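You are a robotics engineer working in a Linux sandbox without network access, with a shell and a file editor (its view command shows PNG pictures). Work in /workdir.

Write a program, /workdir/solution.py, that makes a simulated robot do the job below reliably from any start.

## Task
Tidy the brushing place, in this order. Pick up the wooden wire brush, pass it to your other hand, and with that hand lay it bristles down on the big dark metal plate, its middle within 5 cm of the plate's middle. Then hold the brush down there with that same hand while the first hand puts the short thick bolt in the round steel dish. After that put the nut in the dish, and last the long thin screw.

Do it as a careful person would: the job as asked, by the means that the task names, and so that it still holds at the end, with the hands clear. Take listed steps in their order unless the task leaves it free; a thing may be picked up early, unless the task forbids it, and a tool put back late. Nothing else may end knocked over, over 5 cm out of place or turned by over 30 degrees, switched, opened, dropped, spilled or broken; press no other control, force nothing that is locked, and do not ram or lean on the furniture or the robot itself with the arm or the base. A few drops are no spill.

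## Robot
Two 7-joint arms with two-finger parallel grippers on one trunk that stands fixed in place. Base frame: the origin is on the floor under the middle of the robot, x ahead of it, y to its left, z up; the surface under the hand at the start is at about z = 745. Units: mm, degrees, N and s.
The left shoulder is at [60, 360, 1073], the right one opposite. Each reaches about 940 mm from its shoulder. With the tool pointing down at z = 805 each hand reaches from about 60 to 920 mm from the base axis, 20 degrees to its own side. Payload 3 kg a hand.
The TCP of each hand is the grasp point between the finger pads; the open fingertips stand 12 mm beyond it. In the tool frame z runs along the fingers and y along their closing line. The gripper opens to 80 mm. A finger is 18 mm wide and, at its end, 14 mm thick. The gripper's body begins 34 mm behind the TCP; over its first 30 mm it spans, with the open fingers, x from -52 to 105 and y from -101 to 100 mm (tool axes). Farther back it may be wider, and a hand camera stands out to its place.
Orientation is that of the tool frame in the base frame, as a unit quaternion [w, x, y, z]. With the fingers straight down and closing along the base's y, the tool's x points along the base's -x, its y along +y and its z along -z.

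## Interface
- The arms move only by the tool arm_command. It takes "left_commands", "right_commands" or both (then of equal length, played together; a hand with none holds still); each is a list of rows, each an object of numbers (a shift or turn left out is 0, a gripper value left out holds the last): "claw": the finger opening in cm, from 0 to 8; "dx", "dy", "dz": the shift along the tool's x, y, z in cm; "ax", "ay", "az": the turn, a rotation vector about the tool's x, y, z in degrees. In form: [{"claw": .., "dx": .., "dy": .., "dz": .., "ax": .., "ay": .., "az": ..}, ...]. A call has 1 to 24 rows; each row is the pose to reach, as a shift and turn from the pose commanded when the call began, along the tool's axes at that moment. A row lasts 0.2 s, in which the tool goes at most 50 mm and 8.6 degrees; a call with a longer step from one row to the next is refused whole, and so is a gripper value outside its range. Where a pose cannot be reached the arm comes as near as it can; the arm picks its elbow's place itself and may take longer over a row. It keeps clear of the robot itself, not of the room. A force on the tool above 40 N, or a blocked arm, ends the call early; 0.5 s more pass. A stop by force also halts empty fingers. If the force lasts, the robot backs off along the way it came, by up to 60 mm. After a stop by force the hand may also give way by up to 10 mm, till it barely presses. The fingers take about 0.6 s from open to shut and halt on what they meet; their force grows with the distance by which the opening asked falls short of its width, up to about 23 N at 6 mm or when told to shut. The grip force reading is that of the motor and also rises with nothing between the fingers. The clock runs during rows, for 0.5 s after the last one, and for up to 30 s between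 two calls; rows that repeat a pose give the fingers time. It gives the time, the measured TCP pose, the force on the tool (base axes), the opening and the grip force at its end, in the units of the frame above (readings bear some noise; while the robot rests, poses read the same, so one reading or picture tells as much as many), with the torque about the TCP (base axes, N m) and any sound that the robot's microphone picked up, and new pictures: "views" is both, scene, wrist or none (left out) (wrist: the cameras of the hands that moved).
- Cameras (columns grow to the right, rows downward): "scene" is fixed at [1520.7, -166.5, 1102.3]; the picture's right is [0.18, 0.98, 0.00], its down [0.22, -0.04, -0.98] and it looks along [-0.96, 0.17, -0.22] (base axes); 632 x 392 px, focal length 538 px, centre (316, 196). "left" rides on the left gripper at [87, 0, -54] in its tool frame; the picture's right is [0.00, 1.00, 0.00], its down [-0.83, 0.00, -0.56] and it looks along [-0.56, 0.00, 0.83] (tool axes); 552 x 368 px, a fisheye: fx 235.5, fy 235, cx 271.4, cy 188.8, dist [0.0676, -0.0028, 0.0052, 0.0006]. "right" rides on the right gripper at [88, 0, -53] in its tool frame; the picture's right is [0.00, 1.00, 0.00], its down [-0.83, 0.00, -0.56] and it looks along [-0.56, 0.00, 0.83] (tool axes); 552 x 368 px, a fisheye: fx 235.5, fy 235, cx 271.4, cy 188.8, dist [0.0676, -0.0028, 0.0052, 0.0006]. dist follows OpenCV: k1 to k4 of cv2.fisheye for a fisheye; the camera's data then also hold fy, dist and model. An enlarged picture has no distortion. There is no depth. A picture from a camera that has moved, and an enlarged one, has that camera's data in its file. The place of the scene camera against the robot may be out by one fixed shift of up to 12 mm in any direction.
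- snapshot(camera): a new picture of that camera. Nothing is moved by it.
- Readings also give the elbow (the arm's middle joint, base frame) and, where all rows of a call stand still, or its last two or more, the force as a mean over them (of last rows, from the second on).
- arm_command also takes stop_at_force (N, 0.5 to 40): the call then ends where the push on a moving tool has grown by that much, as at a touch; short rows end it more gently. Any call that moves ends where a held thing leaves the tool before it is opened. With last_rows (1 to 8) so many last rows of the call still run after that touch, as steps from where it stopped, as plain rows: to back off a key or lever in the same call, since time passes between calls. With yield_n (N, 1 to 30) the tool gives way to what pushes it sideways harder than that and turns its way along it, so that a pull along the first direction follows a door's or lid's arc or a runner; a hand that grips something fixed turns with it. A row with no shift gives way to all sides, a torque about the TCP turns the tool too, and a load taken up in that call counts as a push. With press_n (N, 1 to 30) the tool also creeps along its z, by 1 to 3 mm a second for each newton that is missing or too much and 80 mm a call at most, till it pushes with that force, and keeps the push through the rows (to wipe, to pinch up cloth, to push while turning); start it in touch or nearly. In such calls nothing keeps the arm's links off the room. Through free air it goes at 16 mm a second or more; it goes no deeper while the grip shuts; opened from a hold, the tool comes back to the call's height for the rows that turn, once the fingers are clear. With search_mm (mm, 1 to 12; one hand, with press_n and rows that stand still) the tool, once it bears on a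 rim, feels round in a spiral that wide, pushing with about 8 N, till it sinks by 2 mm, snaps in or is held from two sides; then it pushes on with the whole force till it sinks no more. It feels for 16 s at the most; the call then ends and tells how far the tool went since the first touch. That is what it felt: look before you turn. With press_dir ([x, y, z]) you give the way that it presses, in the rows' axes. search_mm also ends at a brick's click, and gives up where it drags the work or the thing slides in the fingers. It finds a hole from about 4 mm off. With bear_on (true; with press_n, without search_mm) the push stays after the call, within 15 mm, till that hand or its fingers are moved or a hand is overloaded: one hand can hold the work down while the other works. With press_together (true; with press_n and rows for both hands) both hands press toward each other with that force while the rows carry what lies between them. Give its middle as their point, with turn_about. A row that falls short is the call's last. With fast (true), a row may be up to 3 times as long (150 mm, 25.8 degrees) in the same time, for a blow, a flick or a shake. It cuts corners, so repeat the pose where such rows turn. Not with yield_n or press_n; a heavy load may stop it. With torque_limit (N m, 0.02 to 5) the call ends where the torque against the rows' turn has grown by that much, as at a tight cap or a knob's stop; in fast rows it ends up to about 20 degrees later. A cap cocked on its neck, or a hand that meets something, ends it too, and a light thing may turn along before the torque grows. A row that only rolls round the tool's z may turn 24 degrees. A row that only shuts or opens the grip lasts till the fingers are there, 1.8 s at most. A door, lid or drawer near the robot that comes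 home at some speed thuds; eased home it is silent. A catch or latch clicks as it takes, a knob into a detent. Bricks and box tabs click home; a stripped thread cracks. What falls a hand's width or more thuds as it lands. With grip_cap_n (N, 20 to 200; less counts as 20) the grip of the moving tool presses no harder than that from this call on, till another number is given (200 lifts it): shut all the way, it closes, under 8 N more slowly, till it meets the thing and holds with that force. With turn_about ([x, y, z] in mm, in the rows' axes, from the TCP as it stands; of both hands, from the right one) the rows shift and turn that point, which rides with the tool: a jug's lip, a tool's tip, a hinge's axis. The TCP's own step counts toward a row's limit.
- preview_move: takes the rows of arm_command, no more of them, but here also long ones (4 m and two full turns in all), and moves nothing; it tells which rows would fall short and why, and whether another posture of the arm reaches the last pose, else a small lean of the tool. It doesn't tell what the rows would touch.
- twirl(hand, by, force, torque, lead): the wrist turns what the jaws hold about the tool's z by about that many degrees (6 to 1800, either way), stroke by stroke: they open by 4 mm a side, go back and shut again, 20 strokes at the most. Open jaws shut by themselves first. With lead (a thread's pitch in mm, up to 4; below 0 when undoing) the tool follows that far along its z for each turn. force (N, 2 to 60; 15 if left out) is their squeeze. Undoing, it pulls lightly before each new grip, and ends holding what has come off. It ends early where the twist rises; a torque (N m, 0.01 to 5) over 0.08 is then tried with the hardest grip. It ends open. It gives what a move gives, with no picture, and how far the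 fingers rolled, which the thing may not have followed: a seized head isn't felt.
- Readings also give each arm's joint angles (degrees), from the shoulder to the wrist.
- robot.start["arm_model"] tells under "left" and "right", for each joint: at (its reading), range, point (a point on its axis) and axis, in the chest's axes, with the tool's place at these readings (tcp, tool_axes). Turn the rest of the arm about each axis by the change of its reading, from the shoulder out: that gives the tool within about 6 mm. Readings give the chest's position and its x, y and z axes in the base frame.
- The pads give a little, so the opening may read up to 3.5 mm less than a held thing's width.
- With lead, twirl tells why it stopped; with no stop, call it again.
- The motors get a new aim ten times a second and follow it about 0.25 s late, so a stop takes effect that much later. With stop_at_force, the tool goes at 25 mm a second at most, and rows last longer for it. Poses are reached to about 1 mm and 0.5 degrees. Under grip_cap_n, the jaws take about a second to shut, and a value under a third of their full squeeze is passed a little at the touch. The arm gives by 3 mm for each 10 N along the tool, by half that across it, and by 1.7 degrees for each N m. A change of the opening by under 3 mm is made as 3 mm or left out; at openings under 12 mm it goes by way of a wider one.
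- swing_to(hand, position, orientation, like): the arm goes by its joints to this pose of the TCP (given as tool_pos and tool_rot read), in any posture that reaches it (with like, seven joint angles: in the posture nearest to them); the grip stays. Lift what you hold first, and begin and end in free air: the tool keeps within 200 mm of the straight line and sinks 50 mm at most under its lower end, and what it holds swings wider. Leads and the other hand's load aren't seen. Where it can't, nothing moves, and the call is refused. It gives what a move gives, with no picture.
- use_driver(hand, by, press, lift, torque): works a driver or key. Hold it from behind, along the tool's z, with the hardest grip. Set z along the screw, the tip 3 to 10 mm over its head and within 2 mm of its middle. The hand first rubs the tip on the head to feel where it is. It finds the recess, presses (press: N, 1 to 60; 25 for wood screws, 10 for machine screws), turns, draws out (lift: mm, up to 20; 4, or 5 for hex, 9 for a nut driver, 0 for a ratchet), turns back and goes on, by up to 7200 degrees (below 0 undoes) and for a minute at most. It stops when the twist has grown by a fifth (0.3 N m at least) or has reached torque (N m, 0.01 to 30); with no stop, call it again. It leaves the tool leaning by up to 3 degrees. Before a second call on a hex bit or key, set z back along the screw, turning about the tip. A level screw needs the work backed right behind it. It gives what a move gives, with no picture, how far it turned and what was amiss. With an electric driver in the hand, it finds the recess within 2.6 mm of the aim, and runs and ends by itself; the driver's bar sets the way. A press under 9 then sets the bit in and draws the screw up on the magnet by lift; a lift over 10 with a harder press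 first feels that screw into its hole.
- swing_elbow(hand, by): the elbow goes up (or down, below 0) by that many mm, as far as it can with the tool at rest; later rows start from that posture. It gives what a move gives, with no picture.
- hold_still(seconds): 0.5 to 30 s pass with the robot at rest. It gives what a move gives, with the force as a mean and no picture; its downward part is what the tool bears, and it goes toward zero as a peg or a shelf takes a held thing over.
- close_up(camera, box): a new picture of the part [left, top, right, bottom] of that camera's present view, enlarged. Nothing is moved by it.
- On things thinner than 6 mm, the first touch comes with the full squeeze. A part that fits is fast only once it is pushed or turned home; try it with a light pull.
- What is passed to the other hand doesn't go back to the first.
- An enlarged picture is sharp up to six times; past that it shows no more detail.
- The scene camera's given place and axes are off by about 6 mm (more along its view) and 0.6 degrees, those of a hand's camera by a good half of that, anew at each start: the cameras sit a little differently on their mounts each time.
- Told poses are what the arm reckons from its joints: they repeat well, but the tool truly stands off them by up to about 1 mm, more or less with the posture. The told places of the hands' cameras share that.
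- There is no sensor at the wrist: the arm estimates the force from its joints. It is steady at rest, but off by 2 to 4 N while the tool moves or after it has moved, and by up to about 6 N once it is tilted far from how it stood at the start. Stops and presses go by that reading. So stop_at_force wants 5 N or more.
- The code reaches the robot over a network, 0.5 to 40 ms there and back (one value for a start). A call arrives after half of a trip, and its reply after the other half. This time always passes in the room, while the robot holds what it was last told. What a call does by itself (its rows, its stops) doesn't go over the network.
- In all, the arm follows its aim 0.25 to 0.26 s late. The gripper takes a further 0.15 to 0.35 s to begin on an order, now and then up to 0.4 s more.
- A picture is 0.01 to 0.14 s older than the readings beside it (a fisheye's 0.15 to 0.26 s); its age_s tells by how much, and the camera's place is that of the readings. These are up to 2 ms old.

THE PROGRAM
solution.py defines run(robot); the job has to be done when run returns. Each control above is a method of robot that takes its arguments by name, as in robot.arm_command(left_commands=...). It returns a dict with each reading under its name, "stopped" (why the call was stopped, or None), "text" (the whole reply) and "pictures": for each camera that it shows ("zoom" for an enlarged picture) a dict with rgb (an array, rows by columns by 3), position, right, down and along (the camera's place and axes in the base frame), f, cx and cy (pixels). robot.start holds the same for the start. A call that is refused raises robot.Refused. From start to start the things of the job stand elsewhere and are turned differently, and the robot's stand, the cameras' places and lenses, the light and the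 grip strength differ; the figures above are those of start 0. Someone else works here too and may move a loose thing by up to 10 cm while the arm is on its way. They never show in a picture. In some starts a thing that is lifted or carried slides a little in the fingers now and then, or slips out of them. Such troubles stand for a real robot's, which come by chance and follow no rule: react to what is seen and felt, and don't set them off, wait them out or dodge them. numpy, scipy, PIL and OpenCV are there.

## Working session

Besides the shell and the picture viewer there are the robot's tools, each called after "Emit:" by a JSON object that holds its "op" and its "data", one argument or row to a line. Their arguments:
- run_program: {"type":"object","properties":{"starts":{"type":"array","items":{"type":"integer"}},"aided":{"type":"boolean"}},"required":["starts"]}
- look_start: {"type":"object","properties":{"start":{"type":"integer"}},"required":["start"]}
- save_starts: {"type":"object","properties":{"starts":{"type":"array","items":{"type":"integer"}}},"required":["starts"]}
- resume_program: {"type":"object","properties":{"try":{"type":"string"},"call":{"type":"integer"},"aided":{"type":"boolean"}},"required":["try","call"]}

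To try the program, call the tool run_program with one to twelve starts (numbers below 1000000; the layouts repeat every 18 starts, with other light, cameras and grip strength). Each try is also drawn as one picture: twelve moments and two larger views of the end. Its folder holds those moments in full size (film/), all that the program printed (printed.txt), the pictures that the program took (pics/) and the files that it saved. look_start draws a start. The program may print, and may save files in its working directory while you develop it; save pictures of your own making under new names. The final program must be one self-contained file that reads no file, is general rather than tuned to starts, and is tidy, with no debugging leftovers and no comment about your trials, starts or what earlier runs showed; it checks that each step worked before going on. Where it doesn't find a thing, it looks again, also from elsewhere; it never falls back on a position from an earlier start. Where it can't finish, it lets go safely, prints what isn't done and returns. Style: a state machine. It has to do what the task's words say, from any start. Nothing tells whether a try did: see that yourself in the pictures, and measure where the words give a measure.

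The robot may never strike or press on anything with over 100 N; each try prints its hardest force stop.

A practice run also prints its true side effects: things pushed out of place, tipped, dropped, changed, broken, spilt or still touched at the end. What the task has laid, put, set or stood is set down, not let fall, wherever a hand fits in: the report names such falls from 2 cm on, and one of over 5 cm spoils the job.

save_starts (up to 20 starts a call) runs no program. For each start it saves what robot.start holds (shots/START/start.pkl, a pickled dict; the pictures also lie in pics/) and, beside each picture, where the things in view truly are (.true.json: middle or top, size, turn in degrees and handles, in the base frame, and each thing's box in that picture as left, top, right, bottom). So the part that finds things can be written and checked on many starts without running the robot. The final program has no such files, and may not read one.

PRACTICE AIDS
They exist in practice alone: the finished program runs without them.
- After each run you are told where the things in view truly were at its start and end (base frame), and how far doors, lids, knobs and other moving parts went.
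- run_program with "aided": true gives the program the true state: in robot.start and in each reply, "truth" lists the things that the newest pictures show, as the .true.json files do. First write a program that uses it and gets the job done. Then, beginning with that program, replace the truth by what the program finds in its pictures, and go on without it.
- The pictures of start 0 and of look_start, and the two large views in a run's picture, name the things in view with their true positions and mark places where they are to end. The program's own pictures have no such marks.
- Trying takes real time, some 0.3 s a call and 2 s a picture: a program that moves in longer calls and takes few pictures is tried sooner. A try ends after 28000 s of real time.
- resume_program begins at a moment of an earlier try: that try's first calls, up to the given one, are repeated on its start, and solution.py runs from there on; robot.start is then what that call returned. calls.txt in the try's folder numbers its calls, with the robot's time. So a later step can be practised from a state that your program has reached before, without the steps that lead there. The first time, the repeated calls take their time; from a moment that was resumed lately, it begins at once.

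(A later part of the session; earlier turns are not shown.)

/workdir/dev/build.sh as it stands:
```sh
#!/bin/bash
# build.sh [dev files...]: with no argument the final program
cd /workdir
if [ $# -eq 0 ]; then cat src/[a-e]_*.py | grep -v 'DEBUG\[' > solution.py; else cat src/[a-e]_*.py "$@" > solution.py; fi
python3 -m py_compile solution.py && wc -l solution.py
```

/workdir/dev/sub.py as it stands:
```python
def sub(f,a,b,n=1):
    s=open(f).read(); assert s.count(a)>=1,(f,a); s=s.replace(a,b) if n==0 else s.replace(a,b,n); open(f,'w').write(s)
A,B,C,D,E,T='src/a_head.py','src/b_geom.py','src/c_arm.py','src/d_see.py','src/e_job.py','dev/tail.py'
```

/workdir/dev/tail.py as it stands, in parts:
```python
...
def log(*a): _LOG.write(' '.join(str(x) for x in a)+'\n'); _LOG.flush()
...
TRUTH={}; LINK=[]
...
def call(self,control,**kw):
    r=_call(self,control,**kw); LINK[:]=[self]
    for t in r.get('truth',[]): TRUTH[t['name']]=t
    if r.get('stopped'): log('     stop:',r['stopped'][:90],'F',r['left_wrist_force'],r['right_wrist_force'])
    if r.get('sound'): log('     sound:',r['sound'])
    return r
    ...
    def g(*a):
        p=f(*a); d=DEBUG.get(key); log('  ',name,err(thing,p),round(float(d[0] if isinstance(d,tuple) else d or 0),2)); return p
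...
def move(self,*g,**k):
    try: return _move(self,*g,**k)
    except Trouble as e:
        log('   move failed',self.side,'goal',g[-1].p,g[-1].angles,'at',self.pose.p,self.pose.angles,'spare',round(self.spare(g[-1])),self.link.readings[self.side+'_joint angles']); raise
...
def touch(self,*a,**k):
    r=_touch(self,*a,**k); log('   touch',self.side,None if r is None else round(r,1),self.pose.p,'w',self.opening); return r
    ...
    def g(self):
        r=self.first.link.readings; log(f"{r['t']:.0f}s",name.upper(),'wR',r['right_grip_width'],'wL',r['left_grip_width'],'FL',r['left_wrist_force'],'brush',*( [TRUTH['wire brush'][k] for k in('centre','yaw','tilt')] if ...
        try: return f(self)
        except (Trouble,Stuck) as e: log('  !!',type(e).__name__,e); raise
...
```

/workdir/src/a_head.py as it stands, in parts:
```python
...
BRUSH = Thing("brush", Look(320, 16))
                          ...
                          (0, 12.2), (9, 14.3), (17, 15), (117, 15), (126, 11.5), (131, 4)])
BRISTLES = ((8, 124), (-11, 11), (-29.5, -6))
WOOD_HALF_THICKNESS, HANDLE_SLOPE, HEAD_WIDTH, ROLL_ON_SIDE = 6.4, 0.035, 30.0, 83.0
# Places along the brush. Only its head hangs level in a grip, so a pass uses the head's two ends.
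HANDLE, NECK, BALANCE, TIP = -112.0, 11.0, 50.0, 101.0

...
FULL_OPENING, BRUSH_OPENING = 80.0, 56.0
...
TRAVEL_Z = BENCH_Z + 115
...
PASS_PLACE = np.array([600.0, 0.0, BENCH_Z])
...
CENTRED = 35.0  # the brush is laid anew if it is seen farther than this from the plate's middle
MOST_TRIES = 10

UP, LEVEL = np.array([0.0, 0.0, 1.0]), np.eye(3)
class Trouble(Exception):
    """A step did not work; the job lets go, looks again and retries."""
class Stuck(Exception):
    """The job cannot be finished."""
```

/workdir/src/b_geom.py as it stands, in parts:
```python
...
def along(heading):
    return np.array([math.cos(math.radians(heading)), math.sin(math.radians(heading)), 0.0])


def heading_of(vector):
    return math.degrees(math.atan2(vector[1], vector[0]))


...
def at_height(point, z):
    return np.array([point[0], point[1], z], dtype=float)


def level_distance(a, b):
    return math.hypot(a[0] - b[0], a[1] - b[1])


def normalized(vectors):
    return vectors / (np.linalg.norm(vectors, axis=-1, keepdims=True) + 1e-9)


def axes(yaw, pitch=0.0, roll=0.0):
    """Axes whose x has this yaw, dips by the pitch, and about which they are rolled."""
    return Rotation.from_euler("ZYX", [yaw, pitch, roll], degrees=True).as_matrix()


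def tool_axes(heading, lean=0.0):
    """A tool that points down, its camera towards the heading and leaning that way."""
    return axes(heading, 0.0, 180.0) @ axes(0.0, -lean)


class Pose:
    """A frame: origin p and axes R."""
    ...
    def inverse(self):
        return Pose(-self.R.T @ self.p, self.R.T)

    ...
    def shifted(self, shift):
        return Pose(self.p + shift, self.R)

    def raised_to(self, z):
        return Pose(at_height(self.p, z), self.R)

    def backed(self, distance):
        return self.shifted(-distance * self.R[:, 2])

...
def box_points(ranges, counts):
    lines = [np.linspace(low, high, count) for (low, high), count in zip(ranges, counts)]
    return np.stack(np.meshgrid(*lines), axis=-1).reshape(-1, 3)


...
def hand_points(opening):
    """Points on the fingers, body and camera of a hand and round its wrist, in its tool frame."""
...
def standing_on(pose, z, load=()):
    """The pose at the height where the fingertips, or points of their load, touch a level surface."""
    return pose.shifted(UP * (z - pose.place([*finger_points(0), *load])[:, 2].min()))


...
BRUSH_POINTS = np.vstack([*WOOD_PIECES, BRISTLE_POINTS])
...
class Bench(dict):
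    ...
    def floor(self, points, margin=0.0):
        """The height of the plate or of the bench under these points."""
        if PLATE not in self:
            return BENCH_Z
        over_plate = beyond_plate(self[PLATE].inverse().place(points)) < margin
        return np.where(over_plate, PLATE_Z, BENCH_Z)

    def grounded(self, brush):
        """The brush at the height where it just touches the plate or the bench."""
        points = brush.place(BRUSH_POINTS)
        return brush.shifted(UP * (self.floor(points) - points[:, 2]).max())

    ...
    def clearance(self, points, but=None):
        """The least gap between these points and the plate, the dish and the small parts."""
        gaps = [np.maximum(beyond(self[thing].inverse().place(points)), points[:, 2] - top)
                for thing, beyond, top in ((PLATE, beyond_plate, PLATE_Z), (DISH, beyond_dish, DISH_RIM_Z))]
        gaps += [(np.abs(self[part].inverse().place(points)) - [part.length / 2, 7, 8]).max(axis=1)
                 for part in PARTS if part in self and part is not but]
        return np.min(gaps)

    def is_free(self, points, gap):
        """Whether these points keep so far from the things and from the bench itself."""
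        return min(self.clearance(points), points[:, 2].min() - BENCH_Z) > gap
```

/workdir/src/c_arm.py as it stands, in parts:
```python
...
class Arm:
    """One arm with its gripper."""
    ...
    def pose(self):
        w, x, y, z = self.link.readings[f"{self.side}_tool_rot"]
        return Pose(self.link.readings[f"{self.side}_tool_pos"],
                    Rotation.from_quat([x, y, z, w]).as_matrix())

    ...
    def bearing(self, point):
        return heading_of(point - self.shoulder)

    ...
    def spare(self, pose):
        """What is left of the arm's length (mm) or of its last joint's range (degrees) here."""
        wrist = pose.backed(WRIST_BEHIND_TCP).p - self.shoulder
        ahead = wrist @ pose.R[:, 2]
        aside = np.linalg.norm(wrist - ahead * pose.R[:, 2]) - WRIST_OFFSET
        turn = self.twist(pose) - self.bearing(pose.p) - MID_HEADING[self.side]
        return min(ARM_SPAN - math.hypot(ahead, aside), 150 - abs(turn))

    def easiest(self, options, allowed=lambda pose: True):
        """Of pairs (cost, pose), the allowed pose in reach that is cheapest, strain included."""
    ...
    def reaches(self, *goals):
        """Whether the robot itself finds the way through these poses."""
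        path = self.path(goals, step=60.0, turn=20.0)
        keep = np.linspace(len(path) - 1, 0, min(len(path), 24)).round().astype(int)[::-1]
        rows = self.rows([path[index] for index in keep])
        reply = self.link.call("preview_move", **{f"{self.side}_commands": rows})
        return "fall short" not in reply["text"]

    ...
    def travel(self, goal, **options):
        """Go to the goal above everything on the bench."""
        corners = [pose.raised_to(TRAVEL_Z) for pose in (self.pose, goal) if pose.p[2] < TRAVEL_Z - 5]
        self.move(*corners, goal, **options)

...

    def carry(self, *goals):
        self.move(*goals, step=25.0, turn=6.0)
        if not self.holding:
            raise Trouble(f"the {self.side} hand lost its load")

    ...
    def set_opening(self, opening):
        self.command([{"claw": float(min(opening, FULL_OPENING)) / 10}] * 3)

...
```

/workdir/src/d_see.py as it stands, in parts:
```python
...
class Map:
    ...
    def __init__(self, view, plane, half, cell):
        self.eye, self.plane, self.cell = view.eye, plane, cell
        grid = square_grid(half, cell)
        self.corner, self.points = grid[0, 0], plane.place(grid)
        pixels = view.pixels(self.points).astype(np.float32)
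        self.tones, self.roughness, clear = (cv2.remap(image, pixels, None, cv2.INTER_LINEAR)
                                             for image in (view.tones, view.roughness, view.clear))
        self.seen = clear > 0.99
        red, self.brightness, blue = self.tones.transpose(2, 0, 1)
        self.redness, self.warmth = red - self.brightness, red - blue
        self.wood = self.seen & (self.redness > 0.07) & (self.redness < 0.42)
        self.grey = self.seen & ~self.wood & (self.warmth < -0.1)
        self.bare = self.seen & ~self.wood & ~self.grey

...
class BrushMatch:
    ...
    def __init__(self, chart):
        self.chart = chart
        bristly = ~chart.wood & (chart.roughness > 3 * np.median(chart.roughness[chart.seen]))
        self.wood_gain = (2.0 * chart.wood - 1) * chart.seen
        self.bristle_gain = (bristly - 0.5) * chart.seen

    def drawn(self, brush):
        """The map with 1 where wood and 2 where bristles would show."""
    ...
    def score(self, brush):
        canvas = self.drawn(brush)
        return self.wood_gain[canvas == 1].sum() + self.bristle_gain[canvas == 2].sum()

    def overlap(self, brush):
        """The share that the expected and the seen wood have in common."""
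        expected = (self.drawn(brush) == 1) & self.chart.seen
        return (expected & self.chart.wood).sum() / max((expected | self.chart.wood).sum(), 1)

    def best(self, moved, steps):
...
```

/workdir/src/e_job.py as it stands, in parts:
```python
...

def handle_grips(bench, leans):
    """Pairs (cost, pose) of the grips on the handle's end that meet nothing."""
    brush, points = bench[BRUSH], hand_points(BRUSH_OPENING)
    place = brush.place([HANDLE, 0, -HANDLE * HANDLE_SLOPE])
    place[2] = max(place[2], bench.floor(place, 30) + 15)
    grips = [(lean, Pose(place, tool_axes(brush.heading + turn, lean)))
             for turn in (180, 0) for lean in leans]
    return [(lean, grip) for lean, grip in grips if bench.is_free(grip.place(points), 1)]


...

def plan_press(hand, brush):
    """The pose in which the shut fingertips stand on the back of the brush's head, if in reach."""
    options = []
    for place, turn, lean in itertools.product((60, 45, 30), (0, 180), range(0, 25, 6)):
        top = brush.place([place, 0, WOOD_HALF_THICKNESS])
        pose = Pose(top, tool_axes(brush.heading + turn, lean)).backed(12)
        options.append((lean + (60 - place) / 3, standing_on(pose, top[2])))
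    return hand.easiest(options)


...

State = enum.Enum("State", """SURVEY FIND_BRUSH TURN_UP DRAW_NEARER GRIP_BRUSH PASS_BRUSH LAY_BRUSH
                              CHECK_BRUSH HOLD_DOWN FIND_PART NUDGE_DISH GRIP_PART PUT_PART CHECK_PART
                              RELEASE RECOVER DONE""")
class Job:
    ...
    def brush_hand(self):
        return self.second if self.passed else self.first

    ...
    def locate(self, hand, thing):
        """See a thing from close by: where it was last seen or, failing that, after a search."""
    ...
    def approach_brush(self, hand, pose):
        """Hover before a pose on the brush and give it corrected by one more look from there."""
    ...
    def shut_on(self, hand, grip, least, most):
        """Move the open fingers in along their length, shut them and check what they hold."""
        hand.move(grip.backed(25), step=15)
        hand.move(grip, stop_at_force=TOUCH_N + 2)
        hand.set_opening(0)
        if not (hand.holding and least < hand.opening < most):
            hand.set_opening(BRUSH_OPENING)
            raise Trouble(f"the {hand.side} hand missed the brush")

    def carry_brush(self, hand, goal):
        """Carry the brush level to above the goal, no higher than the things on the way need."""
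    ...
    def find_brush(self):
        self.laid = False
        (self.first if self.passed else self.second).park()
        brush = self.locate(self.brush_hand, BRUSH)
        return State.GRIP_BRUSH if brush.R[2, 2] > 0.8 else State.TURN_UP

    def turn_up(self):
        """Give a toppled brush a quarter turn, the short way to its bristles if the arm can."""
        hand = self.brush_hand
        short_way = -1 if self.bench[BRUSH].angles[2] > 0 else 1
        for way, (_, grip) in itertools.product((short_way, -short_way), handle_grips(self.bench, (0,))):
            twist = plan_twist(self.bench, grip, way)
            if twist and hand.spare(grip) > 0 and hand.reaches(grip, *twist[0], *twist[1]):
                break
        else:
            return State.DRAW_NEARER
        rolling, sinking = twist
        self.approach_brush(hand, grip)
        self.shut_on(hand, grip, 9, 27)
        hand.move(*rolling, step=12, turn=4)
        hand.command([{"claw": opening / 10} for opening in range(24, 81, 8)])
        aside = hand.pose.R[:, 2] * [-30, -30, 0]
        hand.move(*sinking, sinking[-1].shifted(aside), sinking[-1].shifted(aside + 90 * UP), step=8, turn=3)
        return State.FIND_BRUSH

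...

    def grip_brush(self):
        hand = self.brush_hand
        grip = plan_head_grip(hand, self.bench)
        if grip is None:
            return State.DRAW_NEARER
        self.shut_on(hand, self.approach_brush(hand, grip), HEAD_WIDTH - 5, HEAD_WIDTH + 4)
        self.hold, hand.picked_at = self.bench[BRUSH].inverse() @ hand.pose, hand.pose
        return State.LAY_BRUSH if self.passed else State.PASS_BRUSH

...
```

```bash
cd /workdir && cp -r src /tmp/src_v1 && cat > /tmp/ed.py <<'EOF'
exec(open('dev/sub.py').read())
import re
sub(D,'''        bristly = ~chart.wood & (chart.roughness > 3 * np.median(chart.roughness[chart.seen]))
        self.wood_gain = (2.0 * chart.wood - 1) * chart.seen
        self.bristle_gain = (bristly - 0.5) * chart.seen
''','''        # Wood that shows through the bristles is duller than bare wood, and rough.
        tint = chart.redness / np.percentile(np.r_[chart.redness[chart.wood], WOOD_REDNESS[0]], 75)
        rough = chart.roughness > 3 * np.median(chart.roughness[chart.seen])
        too_red = chart.redness > WOOD_REDNESS[1]
        self.wood_gain = np.where(too_red, -1, np.clip(tint / 0.45 - 1, -1, 1)) * chart.seen
        self.bristle_gain = np.where(rough, np.clip((0.85 - tint) / 0.3, -1, 0.6), -0.6) * chart.seen
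''')
sub(D,'''self.seen & (self.redness > 0.07) & (self.redness < 0.42)''','''self.seen & (self.redness > WOOD_REDNESS[0]) & (self.redness < WOOD_REDNESS[1])''')
sub(A,'''BRISTLES = (''','''WOOD_REDNESS = (0.07, 0.42)
BRISTLES = (''')
sub(D,'''        expected = (self.drawn(brush) == 1) & self.chart.seen
        return (expected & self.chart.wood).sum() / max((expected | self.chart.wood).sum(), 1)
''','''        canvas = self.drawn(brush)
        expected, seen = (canvas == 1) & self.chart.seen, (canvas != 2) & self.chart.wood
        return (expected & seen).sum() / max((expected | seen).sum(), 1)
''')
s=open(E).read()
a=s.index('def handle_grips'); b=s.index('def plan_press')
s=s[:a]+'''def handle_grips(bench, places, leans):
    """Pairs (cost, pose) of those grips at these places along the handle that meet nothing."""
    brush, points, grips = bench[BRUSH], hand_points(BRUSH_OPENING), []
    for x, turn, lean in itertools.product(places, (180, 0), leans):
        grip = Pose(brush.place([x, 0, -x * HANDLE_SLOPE]), tool_axes(brush.heading + turn, lean))
        lowest = standing_on(grip, bench.floor(grip.p) + 2)
        grips.append((lean, grip.raised_to(max(grip.p[2], lowest.p[2]))))
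    return [(cost, grip) for cost, grip in grips if bench.clearance(grip.place(points) + 5 * UP) > 6]


def plan_pull(hand, bench):
    """A shift of the brush towards the middle of the hand's reach that keeps clear of other things."""
    def room(pull):
        return min(40, *(bench.clearance(points + pull * share) + 10 * share for share in (0.5, 1)))

    points = bench[BRUSH].place(BRUSH_POINTS)
    heading = heading_of(hand.shoulder + along(hand.bearing(PASS_PLACE)) * 550 - bench[BRUSH].p)
    return max((along(heading + turn) * 80 for turn in (0, 25, -25, 50, -50)), key=room)


def plan_tip(bench, grip):
    """Poses that roll the brush by its handle from its side till it falls on its back, if any do.

    The leaning hand needs room, so the handle rises as it turns while the head stays down.
    """
    brush, nose = bench[BRUSH], Pose([NOSE, 0, 0], LEVEL)
    yaw, _, roll = brush.angles
    hold, points, way = brush.inverse() @ grip, hand_points(BRUSH_OPENING), []
    for turn in np.sign(roll) * np.linspace(8, 48, 6):
        place = brush.place(nose.p) - along(yaw + 90) * math.radians(turn) * HEAD_WIDTH / 2
        poses = (bench.grounded(Pose(place, axes(yaw, pitch, roll + turn)) @ nose.inverse()) @ hold
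                 for pitch in range(3, 30))
        way.append(next((pose for pose in poses if bench.is_free(pose.place(points), 6)), None))
    return way if all(way) else None


def plan_flip(hand, bench, grip):
    """Where there is room to lay the hanging brush over: the poses in which the hand swings it
    past the vertical, and the one in which it has it on its bristles."""
    def swing(end):
        yaw = end.heading - turn
        top = end.p + along(yaw) * (HANG + DRAG) + UP * (HANG - 10)
        return [Pose(top, axes(yaw, pitch) @ axes(-yaw) @ end.R) for pitch in (SWING, -SWING)]

    turn, options = grip.heading - bench[BRUSH].heading + 180, []
    strip = box_points(((-160, 240), (-45, 45), BRISTLES[2]), (17, 4, 1))
    for x, y, yaw in itertools.product(range(460, 701, 60), range(-120, 301, 60), range(0, 360, 20)):
        brush = bench.grounded(Pose([x, 0, 0] + along(hand.outward) * y, axes(yaw)))
        points = brush.place(strip)
        even = np.max(bench.floor(points, 10)) == np.min(bench.floor(points, -10))
        if even and bench.clearance(points + 12 * UP) > 10:
            end = Pose(brush.place([HANDLE, 0, -HANDLE * HANDLE_SLOPE]), tool_axes(yaw + turn))
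            options.append((level_distance(brush.p, PASS_PLACE) / 20, end))
    end = hand.easiest(options, lambda end: min(map(hand.spare, swing(end))) > 20)
    return end and (swing(end), end)


'''+s[b:]
a=s.index('    def turn_up(self)'); b=s.index('    def grip_brush')
s=s[:a]+'''    def tip_brush(self):
        """Tip a brush that lies on its side over on its back, from where it can be flipped."""
        hand = self.brush_hand
        for _, grip in handle_grips(self.bench, (HANDLE, -80), (0,)):
            way = plan_tip(self.bench, grip)
            if way and min(map(hand.spare, [grip, *way])) > 0 and hand.reaches(grip, *way):
                break
        else:
            return State.DRAW_NEARER
        self.shut_on(hand, self.approach_brush(hand, grip), 9, 18)
        hand.move(*way, step=12, turn=4)
        hand.set_opening(BRUSH_OPENING)
        hand.move(hand.pose.backed(40), step=10)
        hand.travel(grip.raised_to(TRAVEL_Z))
        return State.FIND_BRUSH

    def flip_brush(self):
        """Lift a brush that lies on its back by its handle till it hangs, and lay it over forwards."""
        hand, lift = self.brush_hand, UP * (HANG + 25)
        grip = hand.easiest(handle_grips(self.bench, (HANDLE,), range(0, 21, 5)),
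                            lambda pose: hand.spare(pose.shifted(lift)) > 0)
        flip = grip and plan_flip(hand, self.bench, grip)
        if flip is None:
            return State.DRAW_NEARER
        swing, end = flip
        self.shut_on(hand, self.approach_brush(hand, grip), 18, 27)
        hand.carry(grip.shifted(lift), *swing)
        hand.touch(hand.pose.shifted(-25 * UP), early=10, late=20)
        top = hand.pose
        down, across = UP * (top.p[2] - end.p[2]), at_height(end.p - top.p, 0)
        hand.carry(*(Pose(top.p + across * math.sin(angle) - down * (1 - math.cos(angle)), top.R)
                     for angle in np.linspace(0.1, 1, 14) * math.pi / 2))
        hand.set_opening(BRUSH_OPENING)
        self.bench[BRUSH] = Pose(end.p + normalized(across) * HANDLE, LEVEL)
        return State.FIND_BRUSH

    def draw_nearer(self):
        """Pull the brush by its handle to where the arm has more room."""
        hand = self.brush_hand
        grip = hand.easiest(handle_grips(self.bench, (-20, -50, -80, HANDLE), range(0, 36, 5)))
        if grip is None:
            raise Stuck("the brush is out of reach")
        pull = plan_pull(hand, self.bench)
        grip = self.approach_brush(hand, grip)
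        self.shut_on(hand, grip, 9, 27)
        hand.move(grip.shifted(pull + UP * 2), step=8)
        hand.set_opening(BRUSH_OPENING)
        self.bench[BRUSH] = self.bench[BRUSH].shifted(hand.pose.p - grip.p)
        return State.FIND_BRUSH

'''+s[b:]
open(E,'w').write(s)
sub(E,'''        brush = self.locate(self.brush_hand, BRUSH)
        return State.GRIP_BRUSH if brush.R[2, 2] > 0.8 else State.TURN_UP
''','''        upright = self.locate(self.brush_hand, BRUSH).R[2, 2]
        self.brush_hand.raise_elbow()
        if abs(upright) < 0.7:
            return State.TIP_BRUSH
        return State.GRIP_BRUSH if upright > 0 else State.FLIP_BRUSH
''')
sub(E,'SURVEY FIND_BRUSH TURN_UP DRAW_NEARER GRIP_BRUSH PASS_BRUSH LAY_BRUSH','SURVEY FIND_BRUSH TIP_BRUSH FLIP_BRUSH DRAW_NEARER GRIP_BRUSH PASS_BRUSH LAY_BRUSH')
sub(E,'''            raise Trouble(f"the {hand.side} hand missed the brush")
''','''            raise Trouble(f"the {hand.side} hand missed the brush")
        hand.picked_at = hand.pose
''')
sub(E,'''        self.hold, hand.picked_at = self.bench[BRUSH].inverse() @ hand.pose, hand.pose
''','''        self.hold = self.bench[BRUSH].inverse() @ hand.pose
''')
sub(C,'''    def carry(self''','''    def raise_elbow(self):
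        self.link.call("swing_elbow", hand=self.side, by=300)

    def carry(self''')
sub(A,'HANDLE, NECK, BALANCE, TIP = -112.0, 11.0, 50.0, 101.0','''HANDLE, NECK, BALANCE, TIP, NOSE = -112.0, 11.0, 50.0, 101.0, 131.0
# Hanging from its handle, the brush is swung so far to pass the vertical and dragged so far to lie down.
HANG, SWING, DRAG = NOSE - HANDLE, 20.0, 40.0''')
sub(A,'MOST_TRIES = 10','MOST_TRIES = 12')
EOF
python3 /tmp/ed.py && cat >> dev/tail.py <<'EOF'
_re=Arm.raise_elbow
def raise_elbow(self):
    a=self.link.readings; _re(self); b=self.link.readings
    log('   elbow',a[self.side+'_elbow'],a[self.side+'_joint angles'],'->',b[self.side+'_elbow'],b[self.side+'_joint angles'],round(b['t']-a['t'],1))
Arm.raise_elbow=raise_elbow
EOF
cat >> dev/drop.py <<'EOF'
_carry=Arm.carry
def carry(self,*g):
    import inspect
    if inspect.stack()[1].function!='flip_brush': return _carry(self,*g)
    for part in ([g[:1],g[1:2],g[2:]] if len(g)==3 else [g[:3],g[3:7],g[7:11],g[11:]]):
        _carry(self,*part); self.link.call('snapshot',camera='scene'); t=TRUTH['wire brush']; d=np.array(t['centre'])-self.pose.p
        log('     flip',self.pose.p,self.pose.angles,'d',d,round(np.linalg.norm(d)),'off vertical',round(math.degrees(math.atan2(math.hypot(*d[:2]),-d[2]))),t['tilt'],'w',self.opening,'F',self.link.readings[self.side+'_wrist_force'])
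Arm.carry=carry
EOF
dev/build.sh dev/tail.py dev/drop.py
```

```text
1328 solution.py
```

Emit:
{"op": "run_program", "data": {
  "starts": [0,1,2,5,6,8],
  "aided": true
}}

```text
start 0: the program ran to its end; ended at 229 s after 160 calls; force stops 0; side effects: none; picture: runs/017_start0/film.png
truly, at the start (base frame, mm): wire brush middle [671.0, 36.0, 765.0], turned 22.0 degrees; cast plate middle [539.0, 383.0, 753.0], turned 103.0 degrees; short bolt middle [622.0, -70.0, 750.0], turned -90.0 degrees; steel parts dish middle [748.0, -241.0, 766.0], turned 138.0 degrees; steel nut middle [408.0, -300.0, 748.0], turned 65.0 degrees; 75 mm screw middle [538.0, -130.0, 749.0], turned -90.0 degrees
truly, at the end (base frame, mm): wire brush middle [537.0, 386.0, 781.0], turned -90.0 degrees; cast plate middle [539.0, 383.0, 753.0], turned 103.0 degrees; short bolt middle [622.0, -70.0, 750.0], turned -90.0 degrees; steel parts dish middle [748.0, -241.0, 766.0], turned 138.0 degrees; steel nut middle [392.0, -334.0, 748.0], turned 63.0 degrees; 75 mm screw middle [517.0, -167.0, 749.0], turned -18.0 degrees
PASS_BRUSH: dropped on purpose
FLIP_BRUSH: stopped in row 8 (right hand): the held thing left the tool
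FLIP_BRUSH: the right arm fell short
LAY_BRUSH: dropped on purpose
GRIP_BRUSH: the brush is no longer where it was seen
LAY_BRUSH: stopped in row 5 (left hand): the held thing left the tool
The brush stands on the plate; the bolt, the nut and the screw lie in the dish.

start 1: the program ran to its end; ended at 169 s after 150 calls; force stops 0; side effects: none; picture: runs/017_start1/film.png
truly, at the start (base frame, mm): wire brush middle [851.0, -149.0, 765.0], turned -124.0 degrees; cast plate middle [545.0, 257.0, 753.0], turned 73.0 degrees; short bolt middle [622.0, -220.0, 750.0], turned -90.0 degrees; steel parts dish middle [761.0, -492.0, 766.0], turned 24.0 degrees; 75 mm screw middle [538.0, -280.0, 749.0], turned -90.0 degrees
truly, at the end (base frame, mm): wire brush middle [824.0, -4.0, 759.0], turned -133.0 degrees; cast plate middle [545.0, 257.0, 753.0], turned 73.0 degrees; short bolt middle [622.0, -220.0, 750.0], turned -90.0 degrees; steel parts dish middle [761.0, -492.0, 766.0], turned 24.0 degrees; steel nut middle [730.0, -333.0, 748.0], turned 145.0 degrees; 75 mm screw middle [538.0, -280.0, 749.0], turned -90.0 degrees
PASS_BRUSH: dropped on purpose
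DRAW_NEARER: the brush is no longer where it was seen
DRAW_NEARER: stopped in row 1 (right hand): the force on the tool changed by as much as was asked
DRAW_NEARER: the brush is no longer where it was seen
DRAW_NEARER: the brush is no longer where it was seen
DRAW_NEARER: stopped in row 1 (right hand): the force on the tool changed by as much as was asked
DRAW_NEARER: the brush is no longer where it was seen
DRAW_NEARER: the brush is no longer where it was seen
DRAW_NEARER: the brush is no longer where it was seen
DRAW_NEARER: the brush is no longer where it was seen
DRAW_NEARER: the brush is no longer where it was seen
DRAW_NEARER: the brush is no longer where it was seen
Stopped because FIND_BRUSH was tried 12 times. Not done: passing the brush, laying the brush on the plate, putting the bolt in the dish, putting the nut in the dish, putting the screw in the dish.

start 2: the program ran to its end; ended at 226 s after 174 calls; force stops 0; side effects: none; picture: runs/017_start2/film.png
truly, at the start (base frame, mm): wire brush middle [657.0, -95.0, 765.0], turned -168.0 degrees; cast plate middle [523.0, 215.0, 753.0], turned 76.0 degrees; short bolt middle [622.0, -170.0, 750.0], turned -90.0 degrees; steel parts dish middle [907.0, -194.0, 766.0], turned 112.0 degrees; steel nut middle [417.0, -296.0, 748.0], turned -95.0 degrees; 75 mm screw middle [538.0, -230.0, 749.0], turned -90.0 degrees
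truly, at the end (base frame, mm): wire brush middle [562.0, -111.0, 759.0], turned -105.0 degrees; cast plate middle [490.0, 244.0, 753.0], turned 68.0 degrees; short bolt middle [539.0, -266.0, 750.0], turned -88.0 degrees; steel parts dish middle [907.0, -194.0, 766.0], turned 112.0 degrees; steel nut middle [417.0, -296.0, 748.0], turned -95.0 degrees; 75 mm screw middle [469.0, -228.0, 749.0], turned -106.0 degrees
PASS_BRUSH: dropped on purpose
TIP_BRUSH: the brush is no longer where it was seen
DRAW_NEARER: the brush is no longer where it was seen
DRAW_NEARER: the right arm fell short
TIP_BRUSH: the brush is no longer where it was seen
TIP_BRUSH: the brush is no longer where it was seen
TIP_BRUSH: the brush is no longer where it was seen
TIP_BRUSH: the brush is no longer where it was seen
TIP_BRUSH: the brush is no longer where it was seen
Stopped because FIND_BRUSH was tried 12 times. Not done: passing the brush, laying the brush on the plate, putting the bolt in the dish, putting the nut in the dish, putting the screw in the dish.

start 5: the program ran to its end; ended at 148 s after 106 calls; force stops 1, the hardest at 53 N; side effects: none; picture: runs/017_start5/film.png
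truly, at the start (base frame, mm): wire brush middle [737.0, 35.0, 765.0], turned 5.0 degrees; cast plate middle [566.0, 348.0, 753.0], turned 98.0 degrees; short bolt middle [622.0, -120.0, 750.0], turned -90.0 degrees; steel parts dish middle [809.0, -319.0, 766.0], turned 45.0 degrees; steel nut middle [570.0, -130.0, 748.0], turned -179.0 degrees; 75 mm screw middle [538.0, -180.0, 749.0], turned -90.0 degrees
truly, at the end (base frame, mm): wire brush middle [567.0, 350.0, 781.0], turned -90.0 degrees; cast plate middle [566.0, 348.0, 753.0], turned 98.0 degrees; short bolt middle [622.0, -120.0, 750.0], turned -90.0 degrees; steel parts dish middle [809.0, -319.0, 766.0], turned 45.0 degrees; steel nut middle [570.0, -130.0, 748.0], turned -179.0 degrees; 75 mm screw middle [538.0, -180.0, 749.0], turned -90.0 degrees; grease brush middle [850.0, 480.0, 753.0], turned -90.0 degrees
PASS_BRUSH: dropped on purpose
FLIP_BRUSH: the right arm fell short
LAY_BRUSH: dropped on purpose
The brush stands on the plate; the bolt, the nut and the screw lie in the dish.

start 6: the program ran to its end; ended at 335 s after 243 calls; force stops 0; side effects: none; picture: runs/017_start6/film.png
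truly, at the start (base frame, mm): wire brush middle [884.0, -202.0, 765.0], turned -165.0 degrees; cast plate middle [634.0, 298.0, 753.0], turned -91.0 degrees; short bolt middle [622.0, -220.0, 750.0], turned -90.0 degrees; steel parts dish middle [766.0, -480.0, 766.0], turned 48.0 degrees; steel nut middle [493.0, -153.0, 748.0], turned 119.0 degrees; 75 mm screw middle [538.0, -280.0, 749.0], turned -90.0 degrees
truly, at the end (base frame, mm): wire brush middle [632.0, 300.0, 781.0], turned -91.0 degrees; cast plate middle [634.0, 298.0, 753.0], turned -91.0 degrees; short bolt middle [622.0, -220.0, 750.0], turned -90.0 degrees; steel parts dish middle [766.0, -480.0, 766.0], turned 48.0 degrees; steel nut middle [493.0, -153.0, 748.0], turned 119.0 degrees; 75 mm screw middle [538.0, -280.0, 749.0], turned -90.0 degrees; grease brush middle [850.0, 380.0, 753.0], turned -90.0 degrees
PASS_BRUSH: dropped on purpose
LAY_BRUSH: dropped on purpose
FLIP_BRUSH: stopped in row 6 (left hand): the held thing left the tool
FLIP_BRUSH: stopped in row 6 (left hand): the held thing left the tool
The brush stands on the plate; the bolt, the nut and the screw lie in the dish.

start 8: the program ran to its end; ended at 108 s after 82 calls; force stops 0; side effects: none; picture: runs/017_start8/film.png
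truly, at the start (base frame, mm): wire brush middle [583.0, -40.0, 765.0], turned -11.0 degrees; cast plate middle [875.0, 187.0, 753.0], turned 180.0 degrees; short bolt middle [672.0, -120.0, 750.0], turned -90.0 degrees; steel parts dish middle [814.0, -398.0, 766.0], turned -60.0 degrees; steel nut middle [494.0, -144.0, 748.0], turned 67.0 degrees; 75 mm screw middle [588.0, -180.0, 749.0], turned -90.0 degrees
truly, at the end (base frame, mm): wire brush middle [783.0, 91.0, 775.0], turned 122.0 degrees; cast plate middle [875.0, 187.0, 753.0], turned 180.0 degrees; short bolt middle [672.0, -120.0, 750.0], turned -90.0 degrees; steel parts dish middle [814.0, -398.0, 766.0], turned -60.0 degrees; steel nut middle [494.0, -144.0, 748.0], turned 67.0 degrees; 75 mm screw middle [588.0, -180.0, 749.0], turned -90.0 degrees; grease brush middle [900.0, 480.0, 753.0], turned -90.0 degrees
GRIP_BRUSH: the brush is no longer where it was seen
PASS_BRUSH: dropped on purpose
LAY_BRUSH: dropped on purpose
RECOVER: the left arm fell short
RECOVER: the left arm fell short
RECOVER: the left arm fell short
RECOVER: the left arm fell short
RECOVER: the left arm fell short
RECOVER: the left arm fell short
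RECOVER: the left arm fell short
RECOVER: the left arm fell short
RECOVER: the left arm fell short
RECOVER: the left arm fell short
RECOVER: the left arm fell short
RECOVER: the left arm fell short
Stopped because RECOVER was tried 12 times. Not done: laying the brush on the plate, putting the bolt in the dish, putting the nut in the dish, putting the screw in the dish.
```

```bash
cd /workdir && for s in 0 5 6; do echo "=========== $s"; sed -n '/DROP/,$p' runs/017_start$s/log.txt | grep -v "spot\|touch left\|RECOVER" | cut -c1-200 | sed 's/wR.*brush \[/[/' | head -64; done
```

```text
=========== 0
  DROP right [649.3   5.1 830.5] [-139.2   10.1  136.7]
  !! Trouble dropped on purpose
39s FIND_BRUSH [570.0, 23.0, 763.0] 60.0 178
   elbow [240.9, -266.0, 1327.9] [19.3, 24.8, 20.8, 95.8, -8.8, 71.1, 5.8] -> [240.9, -266.0, 1327.9] [19.3, 24.8, 20.8, 95.8, -8.8, 71.1, 5.8] 1.7
47s FLIP_BRUSH [570.0, 23.0, 763.0] 60.0 178
   find_brush_near [572.4  24.7 753.8] [ 60.4   1.  180. ] ERR [ 2.6  0.9 -0.3] [-0.5 -1.   2. ] tilt 178 0.96
     stop: stopped in row 8 (right hand): the held thing left the tool; the commanded pose is now the F [0.4, -2.0, -1.4] [-0.6, 1.4, -0.5]
   move failed right goal [ 515.2  -72.9 1027. ] [-119.7    0.  -180. ] at [517.  -73.8 938.5] [-119.6    0.1  179.8] spare 133 [7.4, 9.9, 24.8, 128.4, -5.7, 42.8, -24.3]
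  !! Trouble stopped in row 8 (right hand): the held thing left the tool
59s FIND_BRUSH [563.0, -3.0, 763.0] 63.0 178
   elbow [245.1, -268.1, 1325.9] [17.7, 25.4, 22.5, 95.2, -9.5, 71.5, 5.8] -> [245.1, -268.1, 1325.9] [17.7, 25.4, 22.5, 95.2, -9.5, 71.5, 5.8] 1.4
63s FLIP_BRUSH [563.0, -3.0, 763.0] 63.0 178
   find_brush_near [565.5  -1.6 753.8] [ 63.4   1.  180. ] ERR [ 2.4  1.3 -0.3] [-0.4 -1.   2. ] tilt 178 0.97
     flip [ 513.6 -102.8 1026.9] [-116.5    0.2  179.9] d [   7.4   13.8 -120.9] 122 off vertical 7 94 w 22.4 F [-0.7, 0.4, -1.6]
     flip [ 449.5 -110.1 1011.9] [-140.1   19.5 -179.8] d [  35.5   30.1 -112.9] 122 off vertical 22 109 w 22.4 F [-0.5, 0.2, -0.9]
     flip [ 449.  -109.3 1011.5] [-140.1  -19.6 -179.9] d [ -31.   -26.7 -116.5] 123 off vertical 19 67 w 22.4 F [-0.2, 0.4, -2.7]
     stop: stopped in row 12 (right hand): the force on the tool changed by as much as was asked; the F [-0.5, -2.8, 0.5] [-0.4, 1.4, 2.4]
   touch right 4.7 [ 449.4 -108.9  991.2] w 22.4
     flip [527.7 -43.  976.4] [-140.   -19.7 -180. ] d [ -44.7  -38.  -110.4] 125 off vertical 28 57 w 22.4 F [-1.6, -0.4, 0.0]
     flip [606.1  22.1 925.2] [-140.   -19.7 -180. ] d [-70.1 -60.1 -86.2] 126 off vertical 47 36 w 22.4 F [0.1, 0.2, 1.7]
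     flip [654.1  62.5 847.2] [-140.   -19.7 -180. ] d [-88.1 -75.5 -50.2] 126 off vertical 67 15 w 22.4 F [-0.5, 0.3, 0.4]
   move failed right goal [665.8  72.  778.4] [-140.1  -19.7 -179.9] at [657.2  64.4 833.8] [-140.5  -19.6 -179.9] spare -26 [31.1, 76.7, 16.8, 27.6, -16.9, 96.5, -0.5]
  !! Trouble the right arm fell short
     stop: stopped in row 12 (right hand): the force on the tool changed by as much as was asked; the F [0.8, -1.9, -0.7] [0.1, -0.1, 1.2]
106s FIND_BRUSH [469.0, -203.0, 768.0] -113.0 7
   elbow [65.0, -326.1, 1398.1] [-4.8, -13.0, 24.5, 138.6, 5.3, 63.4, -4.3] -> [65.0, -326.1, 1398.1] [-4.8, -13.0, 24.5, 138.6, 5.3, 63.4, -4.3] 1.7
115s GRIP_BRUSH [469.0, -208.0, 765.0] -107.0 0
   find_brush_near [ 471.6 -207.9  774.5] [-107.3    0.     0. ] ERR [-0.8  2.4  0. ] [-0.3  0.   0. ] tilt 0 0.97
122s PASS_BRUSH [471.0, -208.0, 765.0] -107.0 0
   find_held_brush [600.2  53.7 807.8] [-89.9  -4.1  -0.1] ERR [2.2 0.2 0.2] [ 0.1  1.1 -0.1] tilt 5 0.96
145s LAY_BRUSH [600.0, 55.0, 797.0] -90.0 5
  DROP left [550.  300.7 830.6] [ 80.7   9.9 137.8]
  !! Trouble dropped on purpose
161s FIND_BRUSH [549.0, 312.0, 781.0] -91.0 0
   elbow [134.9, 481.1, 1367.0] [-92.2, 25.9, 105.5, 122.1, -23.3, 77.1, 19.1] -> [117.0, 395.9, 1393.0] [-117.8, 9.6, 125.6, 122.9, -7.3, 72.9, 5.9] 1.9
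166s GRIP_BRUSH [549.0, 312.0, 781.0] -91.0 0
   find_brush_near NONE 0.0
  !! Trouble the brush is no longer where it was seen
176s FIND_BRUSH [608.0, 343.0, 781.0] -95.0 0
   elbow [172.8, 311.9, 1374.9] [-122.1, -10.7, 121.5, 115.4, 9.2, 69.2, -7.3] -> [172.8, 311.9, 1374.9] [-122.1, -10.7, 121.5, 115.4, 9.2, 69.2, -7.3] 1.3
182s GRIP_BRUSH [608.0, 343.0, 781.0] -95.0 0
   find_brush_near [607.4 339.7 790.5] [-95.   0.   0.] ERR [ 3.3 -0.3  0. ] [-0.  0.  0.] tilt 0 0.97
191s LAY_BRUSH [608.0, 343.0, 781.0] -95.0 0
     stop: stopped in row 5 (left hand): the held thing left the tool; the commanded pose is now the  F [0.9, -0.9, 0.5] [0.1, 1.0, 1.5]
   move failed left goal [535.7 371.5 817.3] [  89.9   13.7 -180. ] at [561.2 356.4 817. ] [ 88.   13.8 179.9] spare 104 [-130.6, -31.9, 130.3, 131.2, 60.3, 44.6, -138.4]
  !! Trouble stopped in row 5 (left hand): the held thing left the tool
198s FIND_BRUSH [608.0, 345.0, 781.0] -101.0 0
   elbow [185.0, 186.8, 1320.0] [-103.3, -37.8, 92.7, 113.4, 36.2, 79.3, -26.5] -> [174.0, 297.9, 1372.9] [-116.3, -13.4, 114.5, 115.1, 12.3, 70.3, -9.5] 1.8
206s GRIP_BRUSH [608.0, 345.0, 781.0] -101.0 0
   find_brush_near [606.8 341.6 790.5] [-101.4    0.     0. ] ERR [ 3.5 -0.5  0. ] [-0.4  0.   0. ] tilt 0 0.97
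214s LAY_BRUSH [607.0, 345.0, 781.0] -101.0 0
     stop: stopped in row 15 (left hand): the force on the tool changed by as much as was asked; the  F [0.0, -1.8, 1.0] [0.3, 0.2, 0.6]
222s CHECK_BRUSH [537.0, 386.0, 781.0] -90.0 0
=========== 5
  DROP right [631.5 -28.3 827.4] [ -97.4   10.5 -137.8]
  !! Trouble dropped on purpose
41s FIND_BRUSH [693.0, -88.0, 763.0] 53.0 178
   elbow [297.0, -292.1, 1288.1] [10.2, 34.8, 17.4, 79.7, -9.8, 77.2, 5.6] -> [297.0, -292.1, 1288.1] [10.2, 34.8, 17.4, 79.7, -9.8, 77.2, 5.6] 1.6
50s FLIP_BRUSH [693.0, -88.0, 763.0] 53.0 178
   find_brush_near [694.1 -85.5 753.8] [ 53.2   1.  180. ] ERR [ 2.7 -0.9 -0.3] [-0.3 -1.   2. ] tilt 178 0.95
     flip [ 627.2 -178.  1026.5] [-126.7   -0.3  180. ] d [ 37.8  51.  -98.5] 117 off vertical 33 120 w 22.4 F [-0.2, -0.2, -2.1]
     flip [ 419.9  -58.6 1010.6] [-160.1   20.3 -179.9] d [ 85.1  31.6 -75.6] 118 off vertical 50 138 w 22.4 F [1.3, -2.1, -0.9]
     flip [ 419.4  -58.5 1012.5] [-159.8  -20.   179.9] d [  14.6    5.5 -117.5] 119 off vertical 8 95 w 22.4 F [-0.1, -0.4, -0.8]
     stop: stopped in row 9 (right hand): the force on the tool changed by as much as was asked; the  F [-0.6, 2.6, 2.0] [-1.4, -0.3, 1.7]
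   touch right 7.8 [419.6 -58.3 995.3] w 22.4
   move failed right goal [516.8 -23.  980.3] [-159.8  -19.9  180. ] at [519.5 -21.5 992.6] [-159.9  -19.6  179.9] spare 89 [2.6, 23.5, 36.7, 101.5, -7.5, 78.2, 21.8]
  !! Trouble the right arm fell short
     stop: stopped in row 2 (right hand): the force on the tool passed its limit at 53 N (the reading F [-1.2, 1.0, -2.3] [-0.7, -0.2, -0.7]
     stop: stopped in row 4 (right hand): the force on the tool changed by as much as was asked; the  F [-1.4, 1.9, -2.6] [-0.4, 0.1, -0.7]
73s FIND_BRUSH [604.0, 9.0, 765.0] -160.0 0
   elbow [267.2, -289.1, 1315.9] [6.7, 29.2, 34.0, 89.8, -15.6, 76.1, 9.6] -> [258.0, -277.0, 1319.0] [13.0, 27.4, 25.9, 90.0, -11.5, 75.3, 7.1] 1.6
81s GRIP_BRUSH [604.0, 9.0, 765.0] -160.0 0
   find_brush_near [603.7   9.9 774.5] [-159.9    0.     0. ] ERR [ 0.  -0.9  0. ] [0.1 0.  0. ] tilt 0 0.99
88s PASS_BRUSH [604.0, 9.0, 765.0] -160.0 0
   find_held_brush [600.8  53.3 817.4] [-90.3   0.4  -0.3] ERR [ 2.7 -0.2 -0.1] [ 0.7  0.4 -0.3] tilt 0 0.96
108s LAY_BRUSH [601.0, 55.0, 807.0] -91.0 0
  DROP left [581.8 213.1 830.3] [  99.1   10.  -136.9]
  !! Trouble dropped on purpose
120s FIND_BRUSH [580.0, 230.0, 781.0] -92.0 0
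   elbow [155.2, 339.1, 1384.9] [-1.0, 2.7, 15.8, 113.5, -0.9, 74.0, 0.6] -> [155.2, 339.1, 1384.9] [-1.0, 2.8, 15.8, 113.5, -0.9, 74.0, 0.6] 1.3
125s GRIP_BRUSH [580.0, 230.0, 781.0] -92.0 0
   find_brush_near [579.3 226.4 790.5] [-92.2   0.    0. ] ERR [ 3.6 -0.6  0. ] [-0.2  0.   0. ] tilt 0 0.97
133s LAY_BRUSH [580.0, 230.0, 781.0] -92.0 0
     stop: stopped in row 16 (left hand): the force on the tool changed by as much as was asked; the  F [-1.4, 0.5, -0.3] [-0.2, -0.5, -0.1]
142s CHECK_BRUSH [567.0, 350.0, 781.0] -90.0 0
=========== 6
  DROP right [ 715.6 -158.4  830.1] [-150.2   14.5  135.8]
  !! Trouble dropped on purpose
37s FIND_BRUSH [805.0, -120.0, 759.0] -153.0 83
   elbow [335.9, -301.2, 1238.1] [7.1, 45.6, 16.7, 61.7, -12.0, 78.0, 5.2] -> [335.9, -301.2, 1238.1] [7.1, 45.6, 16.7, 61.7, -12.0, 78.0, 5.2] 1.7
45s TIP_BRUSH [805.0, -120.0, 759.0] -153.0 83
45s DRAW_NEARER [805.0, -120.0, 759.0] -153.0 83
   find_brush_near [ 808.1 -129.1  760.4] [-152.6    0.   -83. ] ERR [ 1.4 -0.2  0.1] [ 0.1 -0.4 -0. ] tilt 83 0.89
56s FIND_BRUSH [743.0, -71.0, 759.0] -154.0 83
   elbow [300.9, -298.9, 1285.0] [7.8, 35.5, 19.4, 78.9, -11.5, 71.6, 5.9] -> [300.9, -298.9, 1285.0] [7.8, 35.5, 19.4, 78.9, -11.5, 71.6, 5.9] 1.5
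61s TIP_BRUSH [743.0, -71.0, 759.0] -154.0 83
61s DRAW_NEARER [743.0, -71.0, 759.0] -154.0 83
   find_brush_near [744.1 -81.1 760.4] [-154.1    0.   -83. ] ERR [ 3.4 -0.2  0.2] [-0.   0.1 -0. ] tilt 83 0.91
73s FIND_BRUSH [665.0, -63.0, 759.0] -153.0 83
   elbow [280.0, -295.7, 1304.9] [8.6, 30.7, 21.4, 85.6, -10.5, 76.0, 6.6] -> [280.0, -295.7, 1304.9] [8.6, 30.7, 21.4, 85.7, -10.5, 76.0, 6.6] 1.6
78s TIP_BRUSH [665.0, -63.0, 759.0] -153.0 83
   find_brush_near [664.  -73.5 760.4] [-152.3    0.   -83. ] ERR [ 5.7 -0.3 -0.5] [ 0.1 -0.7 -0. ] tilt 83 0.93
95s FIND_BRUSH [663.0, -37.0, 759.0] -158.0 83
   elbow [280.0, -301.0, 1307.0] [6.7, 30.5, 23.5, 86.8, -11.7, 75.2, 7.1] -> [266.0, -273.1, 1311.1] [20.8, 28.7, 5.7, 87.0, -2.8, 74.5, 1.8] 1.9
100s TIP_BRUSH [663.0, -37.0, 759.0] -158.0 83
   find_brush_near [664.3 -46.2 760.4] [-157.2    0.   -83. ] ERR [ 2.3 -0.2 -0.4] [ 0.1 -0.8 -0. ] tilt 83 0.91
118s FIND_BRUSH [665.0, -37.0, 759.0] -167.0 83
   elbow [275.2, -267.0, 1300.0] [20.1, 31.4, 9.4, 82.9, -4.8, 76.0, 2.4] -> [275.2, -267.0, 1300.0] [20.1, 31.4, 9.4, 82.9, -4.8, 75.9, 2.4] 1.6
123s TIP_BRUSH [665.0, -37.0, 759.0] -167.0 83
   find_brush_near [664.9 -45.3 760.4] [-166.7    0.   -83. ] ERR [ 2.  -0.4 -1.4] [ 0.  -0.3 -0. ] tilt 83 0.93
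144s FIND_BRUSH [674.0, -58.0, 763.0] -178.0 178
   elbow [278.8, -269.1, 1298.0] [18.4, 32.0, 11.9, 82.1, -6.3, 76.6, 3.5] -> [278.8, -269.1, 1298.0] [18.4, 32.0, 11.9, 82.1, -6.3, 76.6, 3.5] 1.8
153s FLIP_BRUSH [674.0, -58.0, 763.0] -178.0 178
   find_brush_near [667.7 -57.7 753.8] [-177.7    1.  -180. ] ERR [ 6.3  0.2 -0.3] [-0.3 -1.   2. ] tilt 178 0.96
     flip [ 784.6  -53.2 1027.9] [-178.1    5.2 -179.6] d [ -38.6   -1.8 -108.9] 116 off vertical 20 109 w 22.5 F [1.4, -0.1, -1.3]
     flip [ 621.5   -1.1 1012.5] [-159.8  -20.1  179.6] d [ -49.5  -17.9 -106.5] 119 off vertical 26 115 w 22.5 F [-0.2, 2.8, -1.7]
     flip [ 620.9   -1.3 1012. ] [-159.8   19.9 -179.7] d [  31.1   10.3 -115. ] 120 off vertical 16 73 w 22.5 F [3.0, -1.2, 0.8]
     stop: stopped in row 14 (right hand): the force on the tool changed by as much as was asked; the F [-0.6, -0.5, 0.9] [3.0, -1.9, 2.2]
   touch right 4.6 [620.2  -1.5 991.6] w 22.5
     flip [523.5 -37.1 977.9] [-160.    20.1 -180. ] d [  51.5   19.1 -107.9] 121 off vertical 27 61 w 22.5 F [3.2, -0.9, 2.2]
     flip [427.6 -71.9 925. ] [-160.    19.8 -179.8] d [ 86.4  30.9 -82. ] 123 off vertical 48 39 w 22.5 F [2.8, -0.1, 1.2]
     flip [369.1 -92.9 847.5] [-159.7   20.3 -179.9] d [108.9  39.9 -45.5] 125 off vertical 69 17 w 22.5 F [3.9, -1.8, 2.3]
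     flip [354.1 -98.2 777.9] [-159.7   20.1 -179.7] d [115.9  42.2 -12.9] 124 off vertical 84 0 w 22.8 F [1.9, -1.1, 2.3]
179s FIND_BRUSH [470.0, -56.0, 765.0] 20.0 0
   elbow [118.9, -312.0, 1391.1] [12.6, -1.3, 24.0, 126.2, 0.7, 64.8, -0.5] -> [118.9, -312.0, 1391.1] [12.6, -1.3, 24.0, 126.2, 0.7, 64.8, -0.5] 1.6
186s GRIP_BRUSH [470.0, -56.0, 765.0] 20.0 0
   find_brush_near [472.6 -54.9 774.5] [20.3  0.   0. ] ERR [2.9 0.2 0. ] [0.3 0.  0. ] tilt 0 0.98
192s PASS_BRUSH [471.0, -56.0, 765.0] 20.0 0
   find_held_brush [600.9 -56.3 817.1] [89.5  4.1 -0.3] ERR [2.9 0.1 0.8] [-0.5 -0.4 -0.3] tilt 4 0.98
212s LAY_BRUSH [601.0, -60.0, 807.0] 90.0 4
  DROP left [625.9 328.1 829.9] [ 75.8  14.7 136. ]
  !! Trouble dropped on purpose
226s FIND_BRUSH [687.0, 225.0, 779.0] 93.0 178
   elbow [247.9, 280.7, 1328.1] [32.1, 24.8, -23.6, 93.8, 9.6, 73.6, -6.3] -> [247.9, 280.7, 1328.1] [32.1, 24.8, -23.6, 93.8, 9.6, 73.6, -6.3] 1.3
235s FLIP_BRUSH [687.0, 225.0, 779.0] 93.0 178
   find_brush_near [687.2 229.7 769.8] [ 93.6   1.  180. ] ERR [ 4.7  0.1 -0.3] [-0.6 -1.   2. ] tilt 178 0.95
     stop: stopped in row 6 (left hand): the held thing left the tool; the commanded pose is now the  F [-1.2, 0.6, 0.2] [1.3, 0.9, 0.5]
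   move failed left goal [ 693.8  114.3 1043. ] [ 93.3   0.  180. ] at [694.1 116.7 904.7] [ 93.5  -0.2 179.9] spare 90 [26.0, 33.4, -5.7, 96.2, 3.8, 50.5, -67.7]
  !! Trouble stopped in row 6 (left hand): the held thing left the tool
250s FIND_BRUSH [689.0, 213.0, 779.0] 93.0 178
   elbow [250.1, 301.2, 1332.1] [22.6, 23.2, -12.8, 94.5, 5.3, 72.8, -3.2] -> [250.1, 301.2, 1332.1] [22.6, 23.2, -12.8, 94.5, 5.3, 72.8, -3.2] 1.4
256s FLIP_BRUSH [689.0, 213.0, 779.0] 93.0 178
   find_brush_near [689.1 217.8 769.8] [ 93.5   1.  180. ] ERR [ 4.8 -0.  -0.3] [-0.5 -1.   2. ] tilt 178 0.95
     stop: stopped in row 6 (left hand): the held thing left the tool; the commanded pose is now the  F [-1.0, -0.8, -1.6] [1.6, 0.5, 0.6]
   move failed left goal [ 694.9  102.  1043. ] [ 92.9   0.  180. ] at [695.2 104.3 912.9] [ 93.2   0.1 179.9] spare 85 [19.4, 33.5, 2.9, 94.6, -1.9, 51.8, -63.7]
  !! Trouble stopped in row 6 (left hand): the held thing left the tool
270s FIND_BRUSH [690.0, 200.0, 779.0] 93.0 178
   elbow [255.9, 315.0, 1329.9] [13.4, 23.5, -0.9, 93.4, 0.5, 73.2, -0.5] -> [255.9, 315.0, 1329.9] [13.4, 23.5, -0.9, 93.4, 0.5, 73.2, -0.5] 1.2
276s FLIP_BRUSH [690.0, 200.0, 779.0] 93.0 178
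   find_brush_near [689.6 204.9 769.7] [ 93.6   1.  180. ] ERR [ 4.9 -0.4 -0.2] [-0.6 -1.   2. ] tilt 178 0.95
```

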